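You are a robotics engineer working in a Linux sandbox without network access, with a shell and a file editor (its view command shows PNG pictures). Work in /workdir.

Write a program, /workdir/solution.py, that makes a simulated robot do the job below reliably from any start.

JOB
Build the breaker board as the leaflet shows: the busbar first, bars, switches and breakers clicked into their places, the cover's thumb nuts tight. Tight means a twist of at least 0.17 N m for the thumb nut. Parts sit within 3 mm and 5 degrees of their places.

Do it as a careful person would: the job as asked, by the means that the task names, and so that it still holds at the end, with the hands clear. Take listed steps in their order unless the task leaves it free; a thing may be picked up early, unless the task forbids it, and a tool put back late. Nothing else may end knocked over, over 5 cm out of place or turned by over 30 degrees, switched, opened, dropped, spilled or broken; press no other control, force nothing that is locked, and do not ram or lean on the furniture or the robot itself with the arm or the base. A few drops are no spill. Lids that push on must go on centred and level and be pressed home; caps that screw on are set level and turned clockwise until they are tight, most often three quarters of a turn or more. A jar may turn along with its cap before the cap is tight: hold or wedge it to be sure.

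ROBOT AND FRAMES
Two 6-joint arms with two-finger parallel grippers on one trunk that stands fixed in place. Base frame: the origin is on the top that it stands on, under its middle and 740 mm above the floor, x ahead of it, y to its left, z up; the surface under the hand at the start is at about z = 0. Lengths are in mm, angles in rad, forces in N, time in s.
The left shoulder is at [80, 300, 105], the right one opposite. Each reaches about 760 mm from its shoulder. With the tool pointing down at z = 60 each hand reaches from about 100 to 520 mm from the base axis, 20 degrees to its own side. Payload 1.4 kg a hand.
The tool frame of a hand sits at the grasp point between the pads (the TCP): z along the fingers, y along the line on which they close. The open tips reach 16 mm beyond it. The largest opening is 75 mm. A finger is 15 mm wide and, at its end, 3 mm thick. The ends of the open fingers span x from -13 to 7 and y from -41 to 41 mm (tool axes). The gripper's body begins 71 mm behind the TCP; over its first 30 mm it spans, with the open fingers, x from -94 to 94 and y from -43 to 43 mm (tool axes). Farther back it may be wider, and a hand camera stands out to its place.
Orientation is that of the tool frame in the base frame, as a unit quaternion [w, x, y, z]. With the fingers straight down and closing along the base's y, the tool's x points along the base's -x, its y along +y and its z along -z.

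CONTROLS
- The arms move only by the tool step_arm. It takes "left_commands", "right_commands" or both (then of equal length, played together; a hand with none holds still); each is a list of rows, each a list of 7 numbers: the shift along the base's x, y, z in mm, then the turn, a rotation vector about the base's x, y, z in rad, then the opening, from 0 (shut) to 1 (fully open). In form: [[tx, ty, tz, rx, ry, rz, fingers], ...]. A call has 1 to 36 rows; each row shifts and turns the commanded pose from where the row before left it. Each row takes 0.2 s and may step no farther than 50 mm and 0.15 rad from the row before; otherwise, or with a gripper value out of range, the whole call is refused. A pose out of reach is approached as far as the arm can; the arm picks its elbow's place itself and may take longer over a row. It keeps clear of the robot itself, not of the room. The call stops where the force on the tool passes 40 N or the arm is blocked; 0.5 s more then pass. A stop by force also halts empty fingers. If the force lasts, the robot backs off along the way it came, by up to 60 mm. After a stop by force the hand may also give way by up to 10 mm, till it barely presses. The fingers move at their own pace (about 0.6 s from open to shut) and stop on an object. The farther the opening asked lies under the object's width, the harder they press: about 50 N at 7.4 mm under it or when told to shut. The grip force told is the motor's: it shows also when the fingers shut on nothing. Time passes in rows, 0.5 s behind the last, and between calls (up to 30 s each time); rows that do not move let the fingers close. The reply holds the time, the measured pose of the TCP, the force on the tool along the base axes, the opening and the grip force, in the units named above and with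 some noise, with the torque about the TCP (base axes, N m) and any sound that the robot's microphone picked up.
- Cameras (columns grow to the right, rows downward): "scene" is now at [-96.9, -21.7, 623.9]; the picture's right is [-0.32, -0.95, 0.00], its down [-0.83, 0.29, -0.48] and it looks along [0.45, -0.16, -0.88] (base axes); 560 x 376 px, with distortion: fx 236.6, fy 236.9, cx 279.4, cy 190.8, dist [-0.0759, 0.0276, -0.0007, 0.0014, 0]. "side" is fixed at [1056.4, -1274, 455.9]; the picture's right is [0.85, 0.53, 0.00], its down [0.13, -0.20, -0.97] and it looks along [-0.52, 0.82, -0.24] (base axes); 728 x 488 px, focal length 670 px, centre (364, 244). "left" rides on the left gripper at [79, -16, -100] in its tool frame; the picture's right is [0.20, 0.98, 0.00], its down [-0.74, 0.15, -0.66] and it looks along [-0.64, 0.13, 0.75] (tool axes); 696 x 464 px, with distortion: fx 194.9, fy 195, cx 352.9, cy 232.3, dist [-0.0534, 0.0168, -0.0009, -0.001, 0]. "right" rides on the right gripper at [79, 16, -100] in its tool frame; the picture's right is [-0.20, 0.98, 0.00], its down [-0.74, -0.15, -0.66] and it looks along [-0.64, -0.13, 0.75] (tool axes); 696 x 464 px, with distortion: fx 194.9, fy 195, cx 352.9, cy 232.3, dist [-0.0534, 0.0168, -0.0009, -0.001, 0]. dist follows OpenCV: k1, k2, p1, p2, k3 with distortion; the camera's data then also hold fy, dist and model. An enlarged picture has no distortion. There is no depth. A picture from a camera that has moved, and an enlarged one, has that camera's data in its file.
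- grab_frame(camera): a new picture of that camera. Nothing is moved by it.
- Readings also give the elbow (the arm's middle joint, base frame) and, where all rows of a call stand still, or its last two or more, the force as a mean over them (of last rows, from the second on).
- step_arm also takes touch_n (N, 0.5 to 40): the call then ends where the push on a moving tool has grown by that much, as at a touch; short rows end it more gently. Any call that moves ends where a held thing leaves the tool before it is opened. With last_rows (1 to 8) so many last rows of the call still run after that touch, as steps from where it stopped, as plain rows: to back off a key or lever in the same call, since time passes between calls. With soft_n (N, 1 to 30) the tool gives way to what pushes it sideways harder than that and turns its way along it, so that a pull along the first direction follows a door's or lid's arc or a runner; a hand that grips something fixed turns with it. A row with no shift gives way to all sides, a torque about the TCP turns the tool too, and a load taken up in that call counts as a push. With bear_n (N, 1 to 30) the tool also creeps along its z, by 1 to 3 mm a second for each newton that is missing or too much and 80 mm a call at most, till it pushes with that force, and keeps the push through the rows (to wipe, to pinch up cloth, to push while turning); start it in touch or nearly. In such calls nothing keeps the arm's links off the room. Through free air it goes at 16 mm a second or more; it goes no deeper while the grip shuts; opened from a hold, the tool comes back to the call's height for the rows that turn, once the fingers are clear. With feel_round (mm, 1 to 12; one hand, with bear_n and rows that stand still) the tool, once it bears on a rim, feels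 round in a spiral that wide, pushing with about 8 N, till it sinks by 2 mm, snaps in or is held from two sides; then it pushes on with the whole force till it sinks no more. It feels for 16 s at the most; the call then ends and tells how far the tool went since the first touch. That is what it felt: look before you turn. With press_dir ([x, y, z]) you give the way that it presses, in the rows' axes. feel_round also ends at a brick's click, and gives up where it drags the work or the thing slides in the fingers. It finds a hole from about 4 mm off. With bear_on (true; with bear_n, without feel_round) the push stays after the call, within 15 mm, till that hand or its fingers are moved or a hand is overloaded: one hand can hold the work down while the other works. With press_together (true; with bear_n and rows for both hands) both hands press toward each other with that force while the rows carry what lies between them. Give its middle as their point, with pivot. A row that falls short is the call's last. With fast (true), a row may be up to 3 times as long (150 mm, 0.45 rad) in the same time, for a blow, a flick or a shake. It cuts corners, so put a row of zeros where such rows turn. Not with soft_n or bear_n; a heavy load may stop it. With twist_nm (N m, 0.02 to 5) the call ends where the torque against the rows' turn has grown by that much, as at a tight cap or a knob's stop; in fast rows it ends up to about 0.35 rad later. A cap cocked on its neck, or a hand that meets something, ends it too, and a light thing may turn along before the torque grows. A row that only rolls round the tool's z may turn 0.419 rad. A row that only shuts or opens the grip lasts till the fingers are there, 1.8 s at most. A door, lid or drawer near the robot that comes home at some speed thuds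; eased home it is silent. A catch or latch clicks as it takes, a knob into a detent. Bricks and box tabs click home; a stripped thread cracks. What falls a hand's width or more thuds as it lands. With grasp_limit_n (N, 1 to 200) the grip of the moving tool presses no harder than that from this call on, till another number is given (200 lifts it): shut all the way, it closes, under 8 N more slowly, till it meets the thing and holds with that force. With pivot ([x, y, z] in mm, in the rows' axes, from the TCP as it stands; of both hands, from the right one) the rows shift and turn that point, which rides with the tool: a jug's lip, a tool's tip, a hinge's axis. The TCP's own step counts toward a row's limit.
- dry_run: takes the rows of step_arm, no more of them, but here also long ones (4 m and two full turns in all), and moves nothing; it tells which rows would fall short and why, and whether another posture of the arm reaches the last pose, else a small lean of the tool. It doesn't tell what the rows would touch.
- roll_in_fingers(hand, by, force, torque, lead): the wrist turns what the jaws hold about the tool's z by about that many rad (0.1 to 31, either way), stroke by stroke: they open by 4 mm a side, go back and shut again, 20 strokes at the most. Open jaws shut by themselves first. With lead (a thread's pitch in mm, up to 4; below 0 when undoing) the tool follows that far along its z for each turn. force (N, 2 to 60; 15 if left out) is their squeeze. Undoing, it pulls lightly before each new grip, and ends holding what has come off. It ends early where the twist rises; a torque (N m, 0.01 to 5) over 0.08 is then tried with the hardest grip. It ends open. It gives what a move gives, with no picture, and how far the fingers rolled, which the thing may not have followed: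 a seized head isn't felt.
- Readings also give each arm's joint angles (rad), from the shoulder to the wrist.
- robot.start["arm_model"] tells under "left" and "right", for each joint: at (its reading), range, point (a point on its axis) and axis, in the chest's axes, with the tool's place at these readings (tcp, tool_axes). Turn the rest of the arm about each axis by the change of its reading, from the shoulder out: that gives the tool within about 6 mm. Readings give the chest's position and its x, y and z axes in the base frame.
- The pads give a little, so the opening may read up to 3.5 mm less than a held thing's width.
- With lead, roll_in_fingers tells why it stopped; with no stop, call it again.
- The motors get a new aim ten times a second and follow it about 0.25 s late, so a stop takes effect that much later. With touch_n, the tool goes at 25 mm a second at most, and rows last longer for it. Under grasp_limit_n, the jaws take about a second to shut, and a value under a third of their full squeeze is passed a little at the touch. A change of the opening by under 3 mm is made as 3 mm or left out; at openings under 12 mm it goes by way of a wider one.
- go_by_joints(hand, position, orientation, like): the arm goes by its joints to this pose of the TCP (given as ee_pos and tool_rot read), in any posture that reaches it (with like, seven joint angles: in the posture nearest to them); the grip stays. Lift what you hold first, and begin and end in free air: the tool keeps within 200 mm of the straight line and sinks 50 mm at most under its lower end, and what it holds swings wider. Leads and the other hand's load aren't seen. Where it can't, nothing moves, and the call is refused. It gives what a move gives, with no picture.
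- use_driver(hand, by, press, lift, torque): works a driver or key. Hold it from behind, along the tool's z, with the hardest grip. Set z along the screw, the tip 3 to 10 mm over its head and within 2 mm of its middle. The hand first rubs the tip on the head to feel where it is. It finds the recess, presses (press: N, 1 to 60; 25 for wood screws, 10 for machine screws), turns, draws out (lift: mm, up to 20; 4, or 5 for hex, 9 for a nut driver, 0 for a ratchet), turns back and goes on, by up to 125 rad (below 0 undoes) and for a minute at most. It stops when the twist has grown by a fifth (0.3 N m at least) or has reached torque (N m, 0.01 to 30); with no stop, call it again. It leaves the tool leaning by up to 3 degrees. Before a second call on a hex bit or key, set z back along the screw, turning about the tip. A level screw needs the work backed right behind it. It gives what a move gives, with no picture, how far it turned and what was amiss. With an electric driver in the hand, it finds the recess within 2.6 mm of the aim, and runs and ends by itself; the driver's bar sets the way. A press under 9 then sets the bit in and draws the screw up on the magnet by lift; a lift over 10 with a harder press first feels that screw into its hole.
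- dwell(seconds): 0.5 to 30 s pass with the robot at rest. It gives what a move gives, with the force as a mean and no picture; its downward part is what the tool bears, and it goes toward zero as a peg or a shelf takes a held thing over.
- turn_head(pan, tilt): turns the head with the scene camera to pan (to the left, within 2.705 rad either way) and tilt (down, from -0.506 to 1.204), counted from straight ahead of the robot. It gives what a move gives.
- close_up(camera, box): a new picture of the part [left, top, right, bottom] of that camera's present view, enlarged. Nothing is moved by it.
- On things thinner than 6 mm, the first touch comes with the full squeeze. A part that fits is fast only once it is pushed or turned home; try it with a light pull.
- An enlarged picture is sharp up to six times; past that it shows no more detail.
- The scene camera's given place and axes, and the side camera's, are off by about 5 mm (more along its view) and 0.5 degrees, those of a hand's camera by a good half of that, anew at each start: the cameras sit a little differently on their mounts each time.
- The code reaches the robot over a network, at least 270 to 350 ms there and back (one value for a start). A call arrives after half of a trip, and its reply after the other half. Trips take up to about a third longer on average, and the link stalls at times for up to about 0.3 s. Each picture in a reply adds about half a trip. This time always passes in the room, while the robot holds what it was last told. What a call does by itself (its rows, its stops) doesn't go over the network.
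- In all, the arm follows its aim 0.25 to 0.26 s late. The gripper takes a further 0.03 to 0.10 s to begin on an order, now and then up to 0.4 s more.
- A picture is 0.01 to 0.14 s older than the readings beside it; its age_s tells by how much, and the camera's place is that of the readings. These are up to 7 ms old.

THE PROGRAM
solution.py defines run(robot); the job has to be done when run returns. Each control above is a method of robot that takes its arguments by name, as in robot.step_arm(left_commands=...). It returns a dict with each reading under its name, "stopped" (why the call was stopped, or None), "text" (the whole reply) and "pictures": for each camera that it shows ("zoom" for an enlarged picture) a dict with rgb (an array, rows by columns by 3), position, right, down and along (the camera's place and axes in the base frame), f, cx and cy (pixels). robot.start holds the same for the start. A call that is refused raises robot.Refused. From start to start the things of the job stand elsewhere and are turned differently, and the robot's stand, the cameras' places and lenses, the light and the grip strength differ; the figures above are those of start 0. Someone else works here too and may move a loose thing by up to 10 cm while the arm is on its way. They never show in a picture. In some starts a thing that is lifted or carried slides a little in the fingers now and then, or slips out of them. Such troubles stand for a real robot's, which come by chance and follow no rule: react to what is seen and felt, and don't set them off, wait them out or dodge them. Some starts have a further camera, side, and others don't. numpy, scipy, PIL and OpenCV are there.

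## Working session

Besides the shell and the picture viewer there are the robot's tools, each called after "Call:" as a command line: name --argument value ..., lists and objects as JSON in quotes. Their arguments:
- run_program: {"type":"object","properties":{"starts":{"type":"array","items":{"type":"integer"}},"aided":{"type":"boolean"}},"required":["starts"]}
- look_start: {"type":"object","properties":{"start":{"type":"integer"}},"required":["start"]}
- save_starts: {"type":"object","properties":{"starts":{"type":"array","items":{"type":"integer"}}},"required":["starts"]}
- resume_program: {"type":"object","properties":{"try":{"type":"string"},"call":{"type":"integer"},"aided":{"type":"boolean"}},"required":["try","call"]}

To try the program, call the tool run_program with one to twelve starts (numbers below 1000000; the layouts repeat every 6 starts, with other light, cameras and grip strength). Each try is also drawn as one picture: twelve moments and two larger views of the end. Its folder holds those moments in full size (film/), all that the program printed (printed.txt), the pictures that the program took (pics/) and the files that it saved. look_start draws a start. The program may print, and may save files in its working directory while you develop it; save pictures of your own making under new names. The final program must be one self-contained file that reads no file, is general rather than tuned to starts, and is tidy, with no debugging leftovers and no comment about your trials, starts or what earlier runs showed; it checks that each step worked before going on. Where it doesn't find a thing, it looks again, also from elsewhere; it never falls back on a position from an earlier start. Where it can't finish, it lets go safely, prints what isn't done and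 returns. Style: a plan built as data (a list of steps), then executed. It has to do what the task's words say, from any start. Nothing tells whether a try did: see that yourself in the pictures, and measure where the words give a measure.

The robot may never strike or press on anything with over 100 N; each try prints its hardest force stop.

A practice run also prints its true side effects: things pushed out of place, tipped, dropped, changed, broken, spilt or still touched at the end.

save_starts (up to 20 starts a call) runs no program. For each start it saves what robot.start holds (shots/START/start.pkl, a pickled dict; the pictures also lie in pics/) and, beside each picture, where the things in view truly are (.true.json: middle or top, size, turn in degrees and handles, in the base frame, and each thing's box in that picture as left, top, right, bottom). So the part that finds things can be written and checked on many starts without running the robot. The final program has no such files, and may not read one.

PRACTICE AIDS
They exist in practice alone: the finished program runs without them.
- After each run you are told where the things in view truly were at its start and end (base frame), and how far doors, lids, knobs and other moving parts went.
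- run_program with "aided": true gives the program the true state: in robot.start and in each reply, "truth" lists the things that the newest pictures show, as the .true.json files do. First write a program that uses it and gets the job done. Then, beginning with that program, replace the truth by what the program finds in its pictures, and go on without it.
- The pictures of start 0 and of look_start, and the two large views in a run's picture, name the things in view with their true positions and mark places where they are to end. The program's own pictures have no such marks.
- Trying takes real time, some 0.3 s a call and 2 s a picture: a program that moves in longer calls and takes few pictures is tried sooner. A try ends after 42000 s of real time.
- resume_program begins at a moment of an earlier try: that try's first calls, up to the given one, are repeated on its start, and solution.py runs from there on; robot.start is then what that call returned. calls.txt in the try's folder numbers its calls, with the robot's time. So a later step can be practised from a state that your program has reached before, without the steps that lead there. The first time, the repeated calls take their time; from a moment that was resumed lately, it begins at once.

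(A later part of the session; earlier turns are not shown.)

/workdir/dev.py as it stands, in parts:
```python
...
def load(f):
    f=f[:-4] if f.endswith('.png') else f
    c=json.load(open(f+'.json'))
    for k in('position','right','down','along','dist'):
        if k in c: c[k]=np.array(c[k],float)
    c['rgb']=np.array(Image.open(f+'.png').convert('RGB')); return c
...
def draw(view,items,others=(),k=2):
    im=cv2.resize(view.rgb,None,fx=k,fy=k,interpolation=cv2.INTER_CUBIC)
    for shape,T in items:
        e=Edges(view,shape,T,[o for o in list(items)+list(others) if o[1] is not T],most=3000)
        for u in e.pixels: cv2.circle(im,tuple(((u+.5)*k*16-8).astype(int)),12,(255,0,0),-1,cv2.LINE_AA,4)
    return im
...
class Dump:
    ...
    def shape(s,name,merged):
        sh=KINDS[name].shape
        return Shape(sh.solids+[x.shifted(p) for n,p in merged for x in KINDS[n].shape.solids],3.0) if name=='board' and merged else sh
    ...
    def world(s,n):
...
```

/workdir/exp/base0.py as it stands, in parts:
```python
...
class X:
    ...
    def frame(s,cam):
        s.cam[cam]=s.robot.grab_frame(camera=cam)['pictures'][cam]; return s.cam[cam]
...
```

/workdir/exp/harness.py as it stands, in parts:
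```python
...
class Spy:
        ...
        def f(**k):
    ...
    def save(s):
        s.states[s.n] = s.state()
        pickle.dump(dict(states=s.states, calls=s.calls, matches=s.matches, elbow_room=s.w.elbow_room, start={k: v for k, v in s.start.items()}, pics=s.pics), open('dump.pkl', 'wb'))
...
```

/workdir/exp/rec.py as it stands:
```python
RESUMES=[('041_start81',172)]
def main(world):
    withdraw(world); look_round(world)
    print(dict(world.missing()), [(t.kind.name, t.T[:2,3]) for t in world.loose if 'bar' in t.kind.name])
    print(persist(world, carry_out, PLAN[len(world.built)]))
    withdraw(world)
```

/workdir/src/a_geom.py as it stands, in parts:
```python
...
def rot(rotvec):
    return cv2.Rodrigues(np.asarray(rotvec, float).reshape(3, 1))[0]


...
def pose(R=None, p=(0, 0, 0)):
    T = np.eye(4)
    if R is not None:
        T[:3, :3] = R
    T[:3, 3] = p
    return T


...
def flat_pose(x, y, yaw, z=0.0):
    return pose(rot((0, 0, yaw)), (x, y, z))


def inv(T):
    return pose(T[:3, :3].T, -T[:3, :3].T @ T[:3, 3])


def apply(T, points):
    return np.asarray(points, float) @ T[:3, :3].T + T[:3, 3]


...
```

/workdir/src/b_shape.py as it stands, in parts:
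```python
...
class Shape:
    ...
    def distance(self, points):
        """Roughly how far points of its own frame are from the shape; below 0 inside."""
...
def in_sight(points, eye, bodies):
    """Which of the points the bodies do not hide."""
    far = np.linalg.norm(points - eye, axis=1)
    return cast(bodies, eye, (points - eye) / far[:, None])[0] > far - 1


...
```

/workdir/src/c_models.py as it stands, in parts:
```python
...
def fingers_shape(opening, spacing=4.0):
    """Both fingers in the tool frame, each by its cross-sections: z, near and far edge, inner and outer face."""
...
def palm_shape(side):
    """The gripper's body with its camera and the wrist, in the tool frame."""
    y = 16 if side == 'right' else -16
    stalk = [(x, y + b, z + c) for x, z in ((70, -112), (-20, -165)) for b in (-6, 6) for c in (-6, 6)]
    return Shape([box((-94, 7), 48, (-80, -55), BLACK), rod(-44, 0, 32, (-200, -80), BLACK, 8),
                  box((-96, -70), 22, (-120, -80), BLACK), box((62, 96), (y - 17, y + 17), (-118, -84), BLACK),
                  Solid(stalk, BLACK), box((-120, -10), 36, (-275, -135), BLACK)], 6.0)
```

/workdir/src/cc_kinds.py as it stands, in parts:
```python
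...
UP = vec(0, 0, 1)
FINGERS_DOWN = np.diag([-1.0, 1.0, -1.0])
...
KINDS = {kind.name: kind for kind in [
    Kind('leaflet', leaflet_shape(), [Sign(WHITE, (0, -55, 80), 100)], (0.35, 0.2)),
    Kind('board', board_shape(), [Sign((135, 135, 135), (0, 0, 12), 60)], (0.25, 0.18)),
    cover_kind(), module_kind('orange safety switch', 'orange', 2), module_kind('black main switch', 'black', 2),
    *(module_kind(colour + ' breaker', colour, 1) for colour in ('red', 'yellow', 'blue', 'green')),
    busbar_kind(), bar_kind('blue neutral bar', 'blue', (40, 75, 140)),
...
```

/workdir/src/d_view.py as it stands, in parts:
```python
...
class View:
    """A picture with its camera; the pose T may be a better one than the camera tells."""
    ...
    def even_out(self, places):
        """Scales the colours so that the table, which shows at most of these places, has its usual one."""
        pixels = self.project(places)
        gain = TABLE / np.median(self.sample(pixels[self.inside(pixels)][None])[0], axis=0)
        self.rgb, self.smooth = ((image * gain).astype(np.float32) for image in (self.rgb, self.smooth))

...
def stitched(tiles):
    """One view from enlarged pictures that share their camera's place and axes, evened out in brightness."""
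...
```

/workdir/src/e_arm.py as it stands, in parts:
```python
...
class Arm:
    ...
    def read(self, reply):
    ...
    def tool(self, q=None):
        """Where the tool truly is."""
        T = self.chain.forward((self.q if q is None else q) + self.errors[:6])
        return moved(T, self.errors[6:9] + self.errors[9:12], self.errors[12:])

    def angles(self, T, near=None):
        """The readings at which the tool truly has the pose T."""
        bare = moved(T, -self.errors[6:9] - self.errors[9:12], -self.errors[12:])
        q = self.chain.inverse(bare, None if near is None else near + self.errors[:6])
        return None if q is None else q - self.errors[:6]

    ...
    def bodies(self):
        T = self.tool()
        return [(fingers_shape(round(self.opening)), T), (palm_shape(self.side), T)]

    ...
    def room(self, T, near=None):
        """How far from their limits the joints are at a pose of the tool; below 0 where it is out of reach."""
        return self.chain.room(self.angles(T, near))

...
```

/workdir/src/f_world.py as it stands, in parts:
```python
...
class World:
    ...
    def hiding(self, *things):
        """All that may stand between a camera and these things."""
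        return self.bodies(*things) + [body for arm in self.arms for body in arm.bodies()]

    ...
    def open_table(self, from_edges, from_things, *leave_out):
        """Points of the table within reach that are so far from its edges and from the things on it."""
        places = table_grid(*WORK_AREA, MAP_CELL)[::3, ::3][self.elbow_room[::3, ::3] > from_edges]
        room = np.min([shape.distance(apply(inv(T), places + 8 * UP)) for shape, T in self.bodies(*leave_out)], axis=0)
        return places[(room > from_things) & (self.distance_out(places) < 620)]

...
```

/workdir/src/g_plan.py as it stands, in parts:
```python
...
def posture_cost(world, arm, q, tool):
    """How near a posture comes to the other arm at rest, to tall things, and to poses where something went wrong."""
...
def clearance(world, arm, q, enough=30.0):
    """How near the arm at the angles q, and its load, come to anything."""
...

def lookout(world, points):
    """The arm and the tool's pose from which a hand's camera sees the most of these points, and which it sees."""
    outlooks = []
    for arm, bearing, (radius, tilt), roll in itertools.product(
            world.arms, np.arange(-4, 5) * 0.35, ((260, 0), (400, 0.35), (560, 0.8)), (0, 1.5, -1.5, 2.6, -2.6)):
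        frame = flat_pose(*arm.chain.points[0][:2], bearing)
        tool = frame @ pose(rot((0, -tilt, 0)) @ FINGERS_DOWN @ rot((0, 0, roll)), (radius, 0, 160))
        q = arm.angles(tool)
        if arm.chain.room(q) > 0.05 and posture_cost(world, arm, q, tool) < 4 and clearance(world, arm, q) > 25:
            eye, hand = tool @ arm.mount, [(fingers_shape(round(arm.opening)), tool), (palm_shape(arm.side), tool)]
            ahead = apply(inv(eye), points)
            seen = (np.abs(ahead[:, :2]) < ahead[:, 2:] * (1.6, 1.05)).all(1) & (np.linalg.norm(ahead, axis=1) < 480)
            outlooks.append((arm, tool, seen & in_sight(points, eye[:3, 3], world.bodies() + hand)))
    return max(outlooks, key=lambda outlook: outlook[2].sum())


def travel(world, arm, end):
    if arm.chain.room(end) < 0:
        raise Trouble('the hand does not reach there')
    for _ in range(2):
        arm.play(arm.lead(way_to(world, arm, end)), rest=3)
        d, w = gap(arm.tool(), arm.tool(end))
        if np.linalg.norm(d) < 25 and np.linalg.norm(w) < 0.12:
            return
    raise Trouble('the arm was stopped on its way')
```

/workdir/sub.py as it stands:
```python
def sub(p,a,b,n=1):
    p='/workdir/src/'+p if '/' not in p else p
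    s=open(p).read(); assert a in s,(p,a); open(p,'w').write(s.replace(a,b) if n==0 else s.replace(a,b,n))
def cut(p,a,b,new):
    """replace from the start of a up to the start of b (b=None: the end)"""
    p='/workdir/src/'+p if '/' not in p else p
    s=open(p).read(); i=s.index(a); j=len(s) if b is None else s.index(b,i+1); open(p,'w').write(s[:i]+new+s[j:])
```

```bash
cd /workdir && cat > /tmp/h1.py <<'E'
exec(open('/workdir/dev.py').read())
D=Dump('044_start81'); C=[c for c in D.calls]
fs=sorted(glob.glob(D.dir+'/pics/*.png'),key=lambda f:int(f.split('/')[-1].split('_')[0])); pc=[c for c in C if c[1] in('grab_frame','close_up','turn_head','step_arm')]
rs=[i for i,f in enumerate(fs) if f.endswith('right.png')]
def handpano(i,n):
    w=D.world(n); arm=w.arms[0]; frame=View(load(fs[i])); v=stitched([load(f) for f in fs[i+1:i+10]]); v.T=arm.tool()@arm.mount@inv(frame.told)@v.told
    table=w.open_table(5,8)+8*UP; v.even_out(table[in_sight(table,v.T[:3,3],w.hiding())]); return w,v
rs=[i for i in rs if all('zoom' in f for f in fs[i+1:i+10])]
if __name__=='__main__':
    ims=[]
    for i,n in zip(rs[:2],(219,230)):
        w,v=handpano(i,n); print(v.rgb.shape,v.focal)
        items=[(t.shape,t.T) for t in w.fixed+w.loose]+[(KINDS['green earth bar'].shape,flat_pose(568,-483,np.radians(-31)))]
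        im=draw(v,items,k=1); ims.append(cv2.resize(im,None,fx=900/im.shape[1],fy=900/im.shape[1],interpolation=cv2.INTER_AREA))
    Image.fromarray(np.vstack(ims).astype('u1')).save('pics/t.png')
E
python3 /tmp/h1.py; cat src/d_view.py | sed -n 1,110p
```

```text
(1298, 1914, 3) [522.5 522.5]
(1298, 1914, 3) [522.5 522.5]


# ---------------------------------------------------------------- pictures

class View:
    """A picture with its camera; the pose T may be a better one than the camera tells."""

    def __init__(self, picture, T=None):
        self.rgb = picture['rgb']
        self.height, self.width = self.rgb.shape[:2]
        self.focal = vec(picture['f'], picture.get('fy', picture['f']))
        self.centre = vec(picture['cx'], picture['cy']) - 0.5
        self.dist = np.array(picture.get('dist', np.zeros(5)), float)
        u, _, vt = np.linalg.svd(np.array([picture[k] for k in ('right', 'down', 'along')]).T)
        self.told = pose(u @ vt, picture['position'])
        self.T = self.told if T is None else T
        self.smooth = cv2.GaussianBlur(self.rgb.astype(np.float32), (0, 0), 0.7)
        self.hidden = np.zeros((self.height, self.width), np.uint8)

    def project(self, points):
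        p = apply(inv(self.T), points)
        z = np.maximum(p[..., 2], 1e-3)
        x, y = p[..., 0] / z, p[..., 1] / z
        if self.dist.any():
            k1, k2, p1, p2, k3 = self.dist
            r2 = np.minimum(x * x + y * y, 6.0)
            radial = 1 + r2 * (k1 + r2 * (k2 + r2 * k3))
            x, y = (x * radial + 2 * p1 * x * y + p2 * (r2 + 2 * x * x),
                    y * radial + 2 * p2 * x * y + p1 * (r2 + 2 * y * y))
        return np.stack([x, y], -1) * self.focal + self.centre

    def towards(self, point, pixel, half):
        """A small square view of the surroundings of a point, with so many mm to a pixel."""
        eye = self.T[:3, 3]
        far, along = np.linalg.norm(point - eye), unit(point - eye)
        right = unit(np.cross(self.T[:3, 1], along))
        axes = np.array([right, np.cross(along, right), along])
        across = (np.mgrid[-half:half, -half:half][::-1].transpose(1, 2, 0) + 0.5) * pixel
        pixels = self.project(point + across @ axes[:2])
        coarser = np.linalg.norm(pixels[half, half + 1] - pixels[half, half])
        source = cv2.GaussianBlur(self.rgb, (0, 0), 0.4 * coarser) if coarser > 1.3 else self.rgb
        view = View({'rgb': self.sample(pixels, source), 'f': far / pixel, 'cx': half, 'cy': half,
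                     'position': eye, **dict(zip(('right', 'down', 'along'), axes))})
        view.hidden = (~self.inside(pixels)).astype(np.uint8)
        return view

    def even_out(self, places):
        """Scales the colours so that the table, which shows at most of these places, has its usual one."""
        pixels = self.project(places)
        gain = TABLE / np.median(self.sample(pixels[self.inside(pixels)][None])[0], axis=0)
        self.rgb, self.smooth = ((image * gain).astype(np.float32) for image in (self.rgb, self.smooth))

    def inside(self, pixels, margin=2):
        ok = (pixels >= margin).all(-1) & (pixels < (self.width - 1 - margin, self.height - 1 - margin)).all(-1)
        at = np.where(ok[..., None], pixels, 0).round().astype(int)
        return ok & (self.hidden[at[..., 1], at[..., 0]] == 0)

    def sample(self, pixels, image=None):
        at = pixels.astype(np.float32)
        return cv2.remap(self.smooth if image is None else image, at[..., 0], at[..., 1],
                         cv2.INTER_LINEAR, borderMode=cv2.BORDER_REPLICATE)


class Edges:
    """The edges of one body that a view should show, with the colours expected on both sides."""

    def __init__(self, view, shape, T, others=(), most=900):
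        eye = view.T[:3, 3]
        corners, local, along = shape.outline(apply(inv(T), eye))
        index = np.flatnonzero(view.inside(view.project(apply(T, local))))
        stride = len(index) // (3 * most) + 1
        index = index[::stride]
        points, along = apply(T, local[index]), along[index] @ T[:3, :3].T
        sight = apply(T, corners[index]) - eye
        far = np.linalg.norm(sight, axis=1)
        across = np.cross(sight / far[:, None], along)
        slant = np.linalg.norm(across, axis=1)
        across /= slant[:, None] + 1e-9
        spread = np.maximum(0.6, far / view.focal[0])
        colours, own, clear = [], [], []
        for sign in (-1, 1):
            rays = sight + across * (sign * spread)[:, None]
            rays /= np.linalg.norm(rays, axis=1, keepdims=True)
            reach, colour, normal, owner = cast([(shape, T), *others], eye, rays)
            off_face = np.abs(((rays * reach[:, None] - sight) * normal).sum(1))
            own.append((owner == 0) & (off_face < 0.5 + spread) & (np.abs(reach - far) < 1 + 15 * spread))
            clear.append(own[-1] | (reach > far - 1 - 3 * spread))
            colours.append(colour)
        seen = (own[0] | own[1]) & clear[0] & clear[1] & (slant > 0.25)
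        c0, c1 = colours
        step = (c1 - c0) / (c1 + c0 + 60).mean(1, keepdims=True)
        contrast = np.linalg.norm(step, axis=1)
        keep = np.flatnonzero(seen & (contrast > 0.07))
        stride, keep = stride * (len(keep) // most + 1), keep[::len(keep) // most + 1]
        self.view, self.index, self.local = view, index[keep], local[index[keep]]
        self.sides = np.stack([c0[keep], c1[keep]], 1)
        self.step = step[keep] / contrast[keep, None]
        self.pixels = view.project(points[keep])
        tangent = view.project(points[keep] + 0.1 * along[keep]) - self.pixels
        length = np.linalg.norm(tangent, axis=1)
        self.weight = np.minimum(1.0, contrast[keep] / 0.25) * np.minimum(1.0, length / 0.1 * shape.spacing * stride / 3)
        self.normal = tangent[:, ::-1] * (1, -1) / length[:, None]
        sideways = ((view.project(points[keep] + 0.1 * across[keep]) - self.pixels) * self.normal).sum(1)
        self.normal *= np.sign(sideways)[:, None]
        self.scale = np.abs(sideways) / 0.1

    def __len__(self):
        return len(self.local)

    def candidates(self, reach, count=4):
```

View /workdir/pics/t.png

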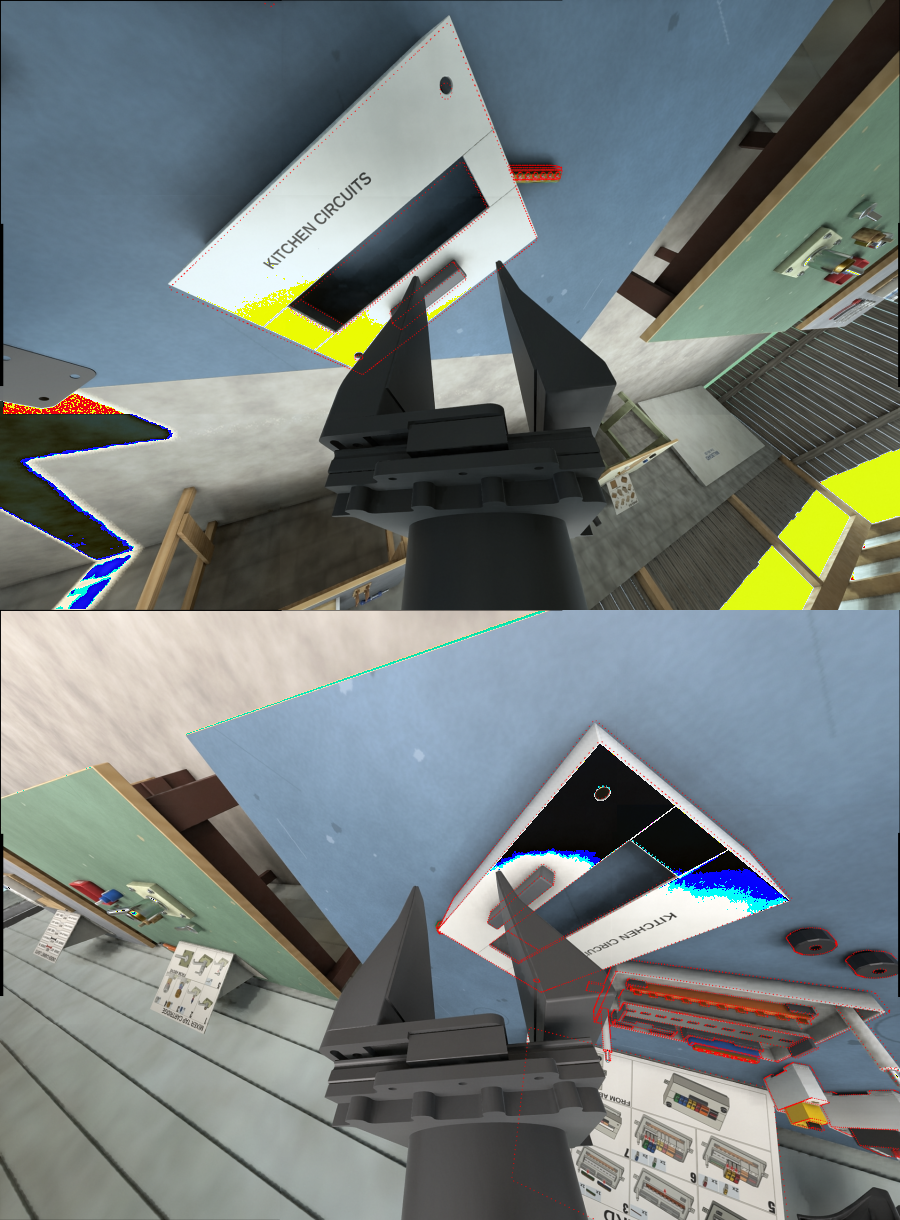

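```bash
cd /workdir && cat > /tmp/e.py <<'E'
from sub import *
cut('g_plan.py','def lookout(','def travel(','''def lookout(world, points):
    """The arm and the tool's pose from which a hand's camera sees the most of these points, and which it sees well."""
    outlooks = []
    for arm, bearing, (radius, tilt), roll in itertools.product(
            world.arms, np.arange(-6, 7) / 4, ((260, 0), (400, 0.35), (480, 0.55), (560, 0.8)), (0, 1.2, -1.2, 1.9, -1.9)):
        frame = flat_pose(*arm.chain.points[0][:2], bearing)
        tool = frame @ pose(rot((0, -tilt, 0)) @ FINGERS_DOWN @ rot((0, 0, roll)), (radius, 0, 160))
        q = arm.angles(tool)
        if arm.chain.room(q) > 0.05 and posture_cost(world, arm, q, tool) < 4 and clearance(world, arm, q) > 25:
            eye, hand = tool @ arm.mount, [(fingers_shape(round(arm.opening)), tool), (palm_shape(arm.side), tool)]
            ahead = apply(inv(eye), points)
            seen = (np.abs(ahead[:, :2]) < ahead[:, 2:] * (1.4, 0.9)).all(1) & (np.linalg.norm(ahead, axis=1) < 450)
            seen &= in_sight(points, eye[:3, 3], hand) & in_sight(points, eye[:3, 3] * (1, 1, 0.6), world.bodies())
            outlooks.append((arm, tool, seen))
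    return max(outlooks, key=lambda outlook: outlook[2].sum())


''')
E
PYTHONPATH=. python3 /tmp/e.py; cat > /tmp/g2.py <<'E'
exec(open('/workdir/dev.py').read())
import time
D=Dump('044_start81'); w=D.world(208); t0=time.time()
table=w.open_table(5,8)+8*UP; hidden=table[~in_sight(table,w.head,w.bodies())]; print(len(table),len(hidden)); print(hidden[:,:2].tolist())
bar=KINDS['green earth bar'].shape; P=apply(flat_pose(570,-487,np.radians(-31)),bar.skin[::20])
for k in range(6):
    arm,tool,seen=lookout(w,hidden); print(arm.side,tool[:3,3],seen.sum(),hidden[seen].mean(0),in_sight(P,(tool@arm.mount)[:3,3],w.bodies()+[(fingers_shape(round(arm.opening)), tool), (palm_shape(arm.side), tool)]).mean(),time.time()-t0); hidden=hidden[~seen]
E
python3 /tmp/g2.py
```

```text
518 80
[[340.0, -590.0], [370.0, -590.0], [310.0, -560.0], [340.0, -560.0], [370.0, -560.0], [400.0, -560.0], [430.0, -560.0], [460.0, -560.0], [490.0, -560.0], [520.0, -560.0], [550.0, -560.0], [580.0, -560.0], [310.0, -530.0], [520.0, -530.0], [550.0, -530.0], [580.0, -530.0], [310.0, -500.0], [340.0, -500.0], [550.0, -500.0], [580.0, -500.0], [310.0, -470.0], [340.0, -470.0], [370.0, -470.0], [550.0, -470.0], [580.0, -470.0], [70.0, -440.0], [100.0, -440.0], [130.0, -440.0], [310.0, -440.0], [340.0, -440.0], [370.0, -440.0], [400.0, -440.0], [430.0, -440.0], [460.0, -440.0], [490.0, -440.0], [550.0, -440.0], [580.0, -440.0], [130.0, -410.0], [160.0, -410.0], [310.0, -410.0], [340.0, -410.0], [370.0, -410.0], [400.0, -410.0], [430.0, -410.0], [460.0, -410.0], [490.0, -410.0], [550.0, -410.0], [130.0, -380.0], [160.0, -380.0], [340.0, -380.0], [370.0, -380.0], [400.0, -380.0], [430.0, -380.0], [460.0, -380.0], [490.0, -380.0], [550.0, -380.0], [130.0, -350.0], [160.0, -350.0], [130.0, -320.0], [460.0, -290.0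], [520.0, -230.0], [550.0, -200.0], [580.0, -200.0], [220.0, -110.0], [250.0, -20.0], [280.0, 10.0], [-50.0, 40.0], [190.0, 40.0], [280.0, 40.0], [400.0, 40.0], [430.0, 70.0], [460.0, 70.0], [460.0, 100.0], [250.0, 130.0], [430.0, 160.0], [400.0, 190.0], [670.0, 220.0], [670.0, 250.0], [130.0, 310.0], [130.0, 340.0]]
right [ 352.68 -572.66  160.  ] 29 [ 285.17 -448.28    8.  ] 0.5454545454545454 2.547398328781128
right [ 481.24 -530.12  160.  ] 19 [ 496.32 -477.89    8.  ] 0.9090909090909091 4.90761399269104
left [288.17 175.35 160.  ] 10 [298. 136.   8.] 0.7272727272727273 7.071194887161255
right [ 447.56 -201.04  160.  ] 7 [ 451.43 -131.43    8.  ] 0.8181818181818182 9.332608222961426
right [ 352.68 -572.66  160.  ] 5 [ 478. -446.    8.] 0.09090909090909091 11.48903203010559
right [ 525.08 -418.75  160.  ] 5 [ 418. -470.    8.] 0.9090909090909091 13.703380584716797
```

```bash
cd /workdir && cat > /tmp/e.py <<'E'
from sub import *
sub('f_world.py','''        room = np.min([shape.distance(apply(inv(T), places + 8 * UP)) for shape, T in self.bodies(*leave_out)], axis=0)
''','''        room = np.min([shape.distance(apply(inv(T), places + z * UP))
                       for shape, T in self.bodies(*leave_out) for z in (8, 60)], axis=0)
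''')
E
PYTHONPATH=. python3 /tmp/e.py; python3 /tmp/g2.py | tail -6; ./mk exp/rec.py
```

```text
right [ 352.68 -572.66  160.  ] 21 [ 258.57 -465.71    8.  ] 0.5454545454545454 2.3623785972595215
right [ 540. -300.  160.] 16 [ 553.75 -419.38    8.  ] 0.8181818181818182 4.475076198577881
left [288.17 175.35 160.  ] 10 [298. 136.   8.] 0.7272727272727273 6.278807163238525
right [ 551.45 -568.48  160.  ] 4 [ 475. -500.    8.] 1.0 8.371191024780273
right [352.68 -27.34 160.  ] 4 [332.5   2.5   8. ] 0.45454545454545453 10.51469111442566
left [411.03 108.23 160.  ] 2 [670. 235.   8.] 0.45454545454545453 12.515616416931152
```

Call:
resume_program --try "041_start81" --call 172 --aided true

```text
start 81: the program ran to its end; ended at 447 s after 91 calls; force stops 0; side effects: none; picture: runs/045_start81/film.png
truly, at the start (base frame, mm): comb busbar middle [418.0, -408.0, 10.0], turned -59.0 degrees; breaker board cover middle [700.0, -302.0, 41.0], turned -52.0 degrees; blue neutral bar middle [506.0, -327.0, 10.0], turned -72.0 degrees; green earth bar middle [575.0, -491.0, 10.0], turned -14.0 degrees; black main switch middle [353.0, 155.0, 37.0], turned -73.0 degrees; orange safety switch middle [176.0, -94.0, 37.0], turned -67.0 degrees; red breaker middle [133.0, 23.0, 37.0], turned -64.0 degrees; yellow breaker middle [402.0, 74.0, 37.0], turned -40.0 degrees; yellow breaker middle [84.0, -78.0, 37.0], turned -41.0 degrees; blue breaker middle [240.0, 24.0, 37.0], turned -28.0 degrees; blue breaker middle [120.0, 130.0, 37.0], turned -67.0 degrees; green breaker middle [202.0, 101.0, 37.0], turned -59.0 degrees; thumb nut middle [259.0, -195.0, 9.0], turned -23.0 degrees; thumb nut middle [280.0, -247.0, 9.0], turned -27.0 degrees;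 torch middle [297.0, 410.0, 22.0], turned -25.0 degrees; leaflet middle [656.0, 61.0, 133.0], turned -46.0 degrees
truly, at the end (base frame, mm): comb busbar middle [385.0, -181.0, 14.0], turned -45.0 degrees; breaker board cover middle [376.0, -447.0, 41.0], turned -2.0 degrees; blue neutral bar middle [421.0, -76.0, 28.0], turned -45.0 degrees; green earth bar middle [489.0, -144.0, 28.0], turned -45.0 degrees; black main switch middle [353.0, 155.0, 37.0], turned -73.0 degrees; orange safety switch middle [176.0, -94.0, 37.0], turned -67.0 degrees; red breaker middle [133.0, 23.0, 37.0], turned -64.0 degrees; yellow breaker middle [402.0, 74.0, 37.0], turned -40.0 degrees; yellow breaker middle [84.0, -78.0, 37.0], turned -41.0 degrees; blue breaker middle [240.0, 24.0, 37.0], turned -28.0 degrees; blue breaker middle [120.0, 130.0, 37.0], turned -67.0 degrees; green breaker middle [202.0, 101.0, 37.0], turned -59.0 degrees; thumb nut middle [259.0, -195.0, 9.0], turned -23.0 degrees; thumb nut middle [280.0, -247.0, 9.0], turned -27.0 degrees; torch middle [297.0, 410.0, 22.0], turned -25.0 degrees; leaflet middle [656.0, 61.0, 133.0], turned -46.0 degrees
{} [('green earth bar', array([ 570.6, -491.7]))]
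None
calls 263 pics 36 sim 447s real 206s cpu 41s built 3
```

```bash
cd /workdir && ./mk final && wc -l solution.py && awk 'length>120{print FILENAME": "FNR": "length}' solution.py; grep -n "log(\|checkpoint\|describe\|d6(\|truth\|open(\|pickle" solution.py; python3 -m pyflakes solution.py 2>&1 | head; python3 - <<'E'
import ast,re,collections
s=open('/workdir/solution.py').read(); t=ast.parse(s)
names=[n.name for n in ast.walk(t) if isinstance(n,(ast.FunctionDef,ast.ClassDef))]+[x.id for n in t.body if isinstance(n,ast.Assign) for tt in n.targets for x in ast.walk(tt) if isinstance(x,ast.Name)]
print('unused',[n for n in names if len(re.findall(r'\b'+n+r'\b',s))<2])
for f in ast.walk(t):
    if isinstance(f,ast.FunctionDef):
        st={x.id for x in ast.walk(f) if isinstance(x,ast.Name) and isinstance(x.ctx,ast.Store)}|{a.arg for a in f.args.args}; ld={x.id for x in ast.walk(f) if isinstance(x,ast.Name) and isinstance(x.ctx,ast.Load)}
        if st-ld-{'_','self'}: print(f.name,st-ld-{'_','self'})
E
cat src/b_shape.py; sed -n 110,260p src/d_view.py
```

```text
2158 solution.py
solution.py: 632: 121
solution.py: 1361: 123
solution.py: 1626: 122
solution.py: 1639: 121
solution.py: 1673: 123
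672:    logs = np.log(colours + 25.0)
681:    return tint_gap(a, b) + 0.15 * np.log((a.mean(-1) + 25) / (b.mean(-1) + 25)) ** 2
686:    lighter = np.log((colours.mean(-1) + 25) / (np.mean(colour) + 25))
842:    this, other, found = (np.log(colours[seen] + 25) for colours in (this[1], other[1], found))
python3.13: No module named pyflakes
unused ['run', '__len__']
lower_in {'lined'}
lay {'snaps'}
click {'world', 'seat'}
screw {'snaps'}


# ---------------------------------------------------------------- shapes

TABLE = (100, 121, 140)
SHEEN = 100.0                                       # the grey that a glossy face takes on when seen nearly edge on


def finish(colour, shade=0.66, gloss=0.0):
    """A surface: its colour from above, the share of that which its upright faces keep, and their gloss."""
    return np.r_[colour, np.ones(3) * shade, gloss]


class Solid:
    """A convex piece: its planes, and its edges with the normals of the faces that meet there."""

    def __init__(self, corners, colour, bevel=0.0):
        self.corners, self.bevel = np.array(corners, float), bevel
        self.colour = finish(colour) if len(colour) == 3 else colour
        self.span = None
        hull = ConvexHull(self.corners)
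        _, first = np.unique(hull.equations.round(4) + 0.0, axis=0, return_index=True)
        self.planes = hull.equations[first]
        self.edges = {}
        for i, face in enumerate(hull.simplices):
            for k, j in enumerate(hull.neighbors[i]):
                n1, n2 = hull.equations[i, :3], hull.equations[j, :3]
                if n1 @ n2 < 0.9999:
                    self.edges[tuple(sorted(np.delete(face, k)))] = (n1, n2)

    def shifted(self, by):
        other = Solid(self.corners + by, self.colour, self.bevel)
        other.span = None if self.span is None else self.span + by
        return other

    def edge_points(self, spacing):
        """Rows of point, direction, the two normals and the bevel."""
        rows = []
        for (i, j), (n1, n2) in sorted(self.edges.items()):
            a, b = self.corners[i], self.corners[j]
            length = np.linalg.norm(b - a)
            if length > 1.2:
                count = max(1, round(length / spacing))
                rest = [*(b - a) / length, *n1, *n2, self.bevel]
                rows += [[*(a + (b - a) * (k + 0.5) / count), *rest] for k in range(count)]
        return rows


def box(x, y, z, colour, bevel=0.0):
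    """A block by its spans along x, y and z; a single number is a half width."""
    spans = [(-s, s) if np.isscalar(s) else sorted(s) for s in (x, y, z)]
    solid = Solid([(a, b, c) for a in spans[0] for b in spans[1] for c in spans[2]], colour, bevel)
    solid.span = np.array(spans, float).T
    return solid


def rod(x, y, radius, z, colour, sides=12):
    """An upright cylinder."""
    angles = np.arange(sides) * math.tau / sides
    return Solid([(x + radius * math.cos(a), y + radius * math.sin(a), h) for a in angles for h in z], colour)


class Shape:
    """A rigid thing made of convex pieces, with points along all of its edges."""

    def __init__(self, solids, spacing):
        self.solids, boxes = solids, [s for s in solids if s.span is not None]
        self.spacing = spacing
        self.hulls = [s for s in solids if s.span is None]
        self.boxes = np.array([s.span for s in boxes]).reshape(-1, 2, 3)
        self.colours = np.array([s.colour for s in boxes + self.hulls], float)
        self.edges = np.array([row for s in solids for row in s.edge_points(spacing)])
        corners = np.concatenate([s.corners for s in solids])
        points = np.concatenate([corners, self.edges[:, :3]])
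        self.skin = points[np.unique((points / 4).round(), axis=0, return_index=True)[1]]
        self.low, self.high = corners.min(0), corners.max(0)
        self.middle = (self.low + self.high) / 2
        self.radius = np.linalg.norm(self.high - self.low) / 2

    def outline(self, eye):
        """Sharp corners, seen points and directions of the edges that face an eye at this place."""
        p, along, n1, n2, bevel = np.split(self.edges, [3, 6, 9, 12], axis=1)
        f1, f2 = (((eye - p) * n).sum(1, keepdims=True) for n in (n1, n2))
        out = np.where((f1 > 0) & (f2 > 0), n1 + n2, np.abs(f2) * n1 + np.abs(f1) * n2)
        out /= np.linalg.norm(out, axis=1, keepdims=True) + 1e-9
        facing = ((f1 > 0) | (f2 > 0))[:, 0]
        return p[facing], (p + bevel * (out - n1 - n2))[facing], along[facing]

    def cast(self, eye, rays):
        """For each ray: how far it goes, and the colour and the normal that it meets."""
        rays = np.where(np.abs(rays) < 1e-9, 1e-9, rays)
        reach, which = np.full(len(rays), np.inf), np.zeros(len(rays), int)
        normal, rows = np.zeros((len(rays), 3)), np.arange(len(rays))
        if len(self.boxes):
            a, b = ((self.boxes[None, :, k] - eye) / rays[:, None] for k in (0, 1))
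            entry = np.minimum(a, b)
            near, far = entry.max(2), np.maximum(a, b).min(2)
            near[(near > far) | (near < 0)] = np.inf
            which = near.argmin(1)
            reach = near[rows, which]
            face = entry[rows, which].argmax(1)
            normal[rows, face] = -np.sign(rays[rows, face])
        for k, hull in enumerate(self.hulls):
            rate = rays @ hull.planes[:, :3].T + 1e-12
            cross = -(hull.planes[:, :3] @ eye + hull.planes[:, 3]) / rate
            entry = np.where(rate < 0, cross, -np.inf)
            near, far = entry.max(1), np.where(rate > 0, cross, np.inf).min(1)
            hit = (near > 0) & (near < far) & (near < reach)
            reach[hit], which[hit] = near[hit], len(self.boxes) + k
            normal[hit] = hull.planes[entry[hit].argmax(1), :3]
        return reach, self.colours[which], normal

    def distance(self, points):
        """Roughly how far points of its own frame are from the shape; below 0 inside."""
        least = np.full(len(points), np.inf)
        if len(self.boxes):
            out = np.maximum(self.boxes[None, :, 0] - points[:, None], points[:, None] - self.boxes[None, :, 1])
            least = (np.linalg.norm(np.maximum(out, 0), axis=2) + np.minimum(out.max(2), 0)).min(1)
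        for hull in self.hulls:
            least = np.minimum(least, (points @ hull.planes[:, :3].T + hull.planes[:, 3]).max(1))
        return least


def cast(bodies, eye, rays):
    """Distance, shaded colour, normal and body (-1: the table) that each ray meets."""
    reach = np.full(len(rays), 5000.0)
    colour = np.tile(finish(TABLE), (len(rays), 1))
    normal = np.tile(vec(0, 0, 1), (len(rays), 1))
    owner = np.full(len(rays), -1)
    for k, (shape, T) in enumerate(bodies):
        to_middle = apply(T, shape.middle) - eye
        near = np.flatnonzero(to_middle @ to_middle - (rays @ to_middle) ** 2 < shape.radius ** 2)
        if len(near):
            t, c, n = shape.cast(apply(inv(T), eye), rays[near] @ T[:3, :3])
            hit = t < reach[near]
            i = near[hit]
            reach[i], colour[i], normal[i], owner[i] = t[hit], c[hit], n[hit] @ T[:3, :3].T, k
    upright = 1 - np.maximum(normal[:, 2:], 0)
    sheen = np.minimum(1, colour[:, 6:] * (1 - np.abs((normal * rays).sum(1, keepdims=True))) ** 5) * upright
    shaded = colour[:, :3] * (1 - (1 - colour[:, 3:6]) * upright)
    return reach, shaded + sheen * (SHEEN - shaded), normal, owner


def in_sight(points, eye, bodies):
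    """Which of the points the bodies do not hide."""
    far = np.linalg.norm(points - eye, axis=1)
    return cast(bodies, eye, (points - eye) / far[:, None])[0] > far - 1


def height_of(shape, T):
    return apply(T, shape.skin)[:, 2].min()


def separation(a, A, b, B, enough):
    """The least distance between two posed shapes; anything over 'enough' is as good."""
    if np.linalg.norm(apply(A, a.middle) - apply(B, b.middle)) > a.radius + b.radius + enough:
        return enough
    for one, other, T in ((a, b, inv(B) @ A), (b, a, inv(A) @ B)):
        points = apply(T, one.skin)
        near = ((points > other.low - enough) & (points < other.high + enough)).all(1)
        if near.any():
            enough = min(enough, other.distance(points[near]).min())
    return enough
    def candidates(self, reach, count=4):
        """Across each edge, the offsets (pixels) and merits of the likeliest steps in colour."""
        offsets = np.arange(-reach - 3, reach + 4, dtype=float)
        line = self.pixels[:, None] + offsets[None, :, None] * self.normal[:, None]
        tangent = self.normal[:, None, ::-1] * (1, -1)
        profile = sum(self.view.sample(line + k * tangent) for k in (-1.5, 0, 1.5)) / 3
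        slope = ((profile[:, 2:] - profile[:, :-2]) * self.step[:, None]).sum(2)
        left, mid, right = slope[:, 1:-3], slope[:, 2:-2], slope[:, 3:-1]
        before, after = profile[:, 1:-5], profile[:, 5:-1]
        strength = np.maximum(mid, 0) / ((before + after).mean(2) + 40)
        merit = strength ** 2 / (strength ** 2 + 0.05 ** 2)
        merit *= np.exp(-0.5 * (tint_gap(before, self.sides[:, :1]) + tint_gap(after, self.sides[:, 1:])) / 0.35 ** 2)
        merit *= (mid > left) & (mid >= right) & self.view.inside(line[:, 3:-3])
        place = offsets[3:-3] + 0.5 * (left - right) / np.minimum(left - 2 * mid + right, -1e-6)
        best = np.argsort(-merit, axis=1)[:, :count]
        merit = np.take_along_axis(merit, best, 1)
        return np.where(merit > 0, np.take_along_axis(place, best, 1), 0), merit

    def jacobian(self, T, about):
        """Pixels across each edge for a shift, and for a turn about a point (base axes)."""
        points = apply(T, self.local)
        here = self.view.project(points)
        rate = np.stack([((self.view.project(points + d) - here) * self.normal).sum(1) / 0.01
                         for d in 0.01 * np.eye(3)], 1)
        return np.hstack([rate, np.cross(points - about, rate)])

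    def offset(self, T):
        return ((self.view.project(apply(T, self.local)) - self.pixels) * self.normal).sum(1)


def tint(colours):
    logs = np.log(colours + 25.0)
    return logs - logs.mean(-1, keepdims=True)


def tint_gap(a, b):
    return ((tint(a) - tint(b)) ** 2).sum(-1)


def colour_gap(a, b):
    return tint_gap(a, b) + 0.15 * np.log((a.mean(-1) + 25) / (b.mean(-1) + 25)) ** 2


def likeness(colours, colour):
    """From 0 to 1, how well colours of an evened view match this one."""
    lighter = np.log((colours.mean(-1) + 25) / (np.mean(colour) + 25))
    return np.exp(-0.5 * (tint_gap(colours, vec(*colour)) / 0.2 ** 2 + (lighter / 0.3) ** 2))


def skew(v):
    return np.array([[0, -v[2], v[1]], [v[2], 0, -v[0]], [-v[1], v[0], 0]])


def doubt(shifts, turns, pivot=(0, 0, 0)):
    """Covariance of a pose from spreads in mm and degrees; it turns about a point this far off."""
    spread = np.diag(np.concatenate([np.ones(3) * shifts, np.radians(np.ones(3) * turns)]))
    spread[:3, 3:] = skew(pivot) @ spread[3:, 3:]
    return spread @ spread.T


class Fit:
    def __init__(self, T, cov, score, count):
        self.T, self.cov, self.score, self.count = T, cov, score, count


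def fit_pose(views, shape, prior, cov, others=(), start=None, reaches=(14, 7, 4), most=900):
    """Moves a shape from its likely pose till its edges lie on those in the views."""
    T = prior if start is None else start
    stiff = np.linalg.inv(cov)
    total, score, count = stiff, 0.0, 0
    for reach in reaches:
        sets = [e for e in (Edges(v, shape, T, others, most) for v in views) if len(e) > 3]
        if not sets:
            return Fit(T, cov, 0.0, 0)
        found = [e.candidates(reach) for e in sets]
        place, merit = (np.concatenate([f[k] for f in found]) for k in (0, 1))
        weight = np.concatenate([e.weight for e in sets])
        floor = np.concatenate([np.hypot(0.45, 0.15 * e.scale) for e in sets])
        J = np.concatenate([e.jacobian(T, T[:3, 3]) for e in sets])
        for width in np.geomspace(reach / 2, reach / 6, 6):
            sigma = np.maximum(width, floor)
            miss = place - np.concatenate([e.offset(T) for e in sets])[:, None]
            like = merit * np.exp(-0.5 * (miss / sigma[:, None]) ** 2)
            share = like / (like.sum(1, keepdims=True) + 0.1)
            w = weight * 0.15 / np.maximum(0.5 * sigma, floor) ** 2
            total = stiff + J.T @ (J * (w * share.sum(1))[:, None])
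            pull = J.T @ (w * (share * miss).sum(1)) + stiff @ np.concatenate(gap(T, prior))
            step = np.linalg.solve(total, pull)
            T = moved(T, step[:3], step[3:])
        close = merit * np.exp(-0.5 * (miss / (2 * floor[:, None])) ** 2)
        score, count = float(close.max(1) @ weight / weight.sum()), len(weight)
    return Fit(T, np.linalg.inv(total), score, count)


def search(view, shape, poses, cov, radius, others=(), keep=3):
    """Slides each pose's edges over the picture; returns the best matches as poses."""
    blur = cv2.GaussianBlur(view.smooth, (0, 0), 1.3)
    level = blur.mean(2, keepdims=True) * 2 + 40
    gx, gy = (cv2.Sobel(blur, cv2.CV_32F, a, 1 - a, scale=0.25) / level for a in (1, 0))
    tints = tint(view.smooth).astype(np.float32)
    steps = np.arange(-radius, radius + 1, 2.0)
    slides = np.stack(np.meshgrid(steps, steps), -1).reshape(-1, 2)
    matches = []
    for T in poses:
        e = Edges(view, shape, T, others, 160)
        if len(e) < 10:
            continue
        at, normal = e.pixels[:, None] + slides, e.normal[:, None]
        slope = view.sample(at, gx) * normal[..., :1] + view.sample(at, gy) * normal[..., 1:]
        strength = np.maximum((slope * e.step[:, None]).sum(2), 0)
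        wrong = sum(((view.sample(at + k * normal, tints) - tint(e.sides[:, None, i])) ** 2).sum(2)
                    for i, k in enumerate((-2.5, 2.5)))
        merit = strength / (strength + 0.04) * np.exp(-0.5 * wrong / 0.35 ** 2)
        scores = (e.weight @ merit / e.weight.sum()).reshape(len(steps), -1).astype(np.float32)
        peaks = np.flatnonzero(scores == cv2.dilate(scores, np.ones((5, 5))))
        for i in peaks[np.argsort(-scores.flat[peaks])[:keep]]:
            matches.append((scores.flat[i], T, e, slides[i]))
    results = []
    for _, T, e, slide in sorted(matches, key=lambda m: -m[0])[:keep]:
        J = e.jacobian(T, T[:3, 3])
        step = np.linalg.solve(J.T @ J / 20 + np.linalg.inv(cov), J.T @ (e.normal @ slide) / 20)
        results.append(moved(T, step[:3], step[3:]))
    return results


def stitched(tiles):
    """One view from enlarged pictures that share their camera's place and axes, evened out in brightness."""
    views = [View(tile) for tile in tiles]
    focal = max(v.focal[0] for v in views)
    ends = np.array([(corner - v.centre) / v.focal * focal for v in views for corner in ((0, 0), (v.width, v.height))])
    centre, (width, height) = -ends.min(0), np.ptp(ends, axis=0).astype(int)
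    whole = np.full((height, width, 3), np.nan, np.float32)
    for v in views:
        k = focal / v.focal
        part = cv2.warpAffine(v.rgb.astype(np.float32), np.c_[np.diag(k), centre - k * v.centre], (width, height),
                              borderValue=(np.nan,) * 3)
        ratios = (whole + 1) / (part + 1)
        shared = np.isfinite(ratios).all(2)
        whole = np.where(np.isnan(whole), part * (np.median(ratios[shared], 0) if shared.any() else 1), whole)
    view = View({**tiles[0], 'rgb': np.nan_to_num(whole), 'f': focal, 'fy': focal,
                 'cx': centre[0] + 0.5, 'cy': centre[1] + 0.5})
    view.hidden = cv2.dilate(np.isnan(whole[..., 0]).astype(np.uint8), np.ones((7, 7)))
    return view
```

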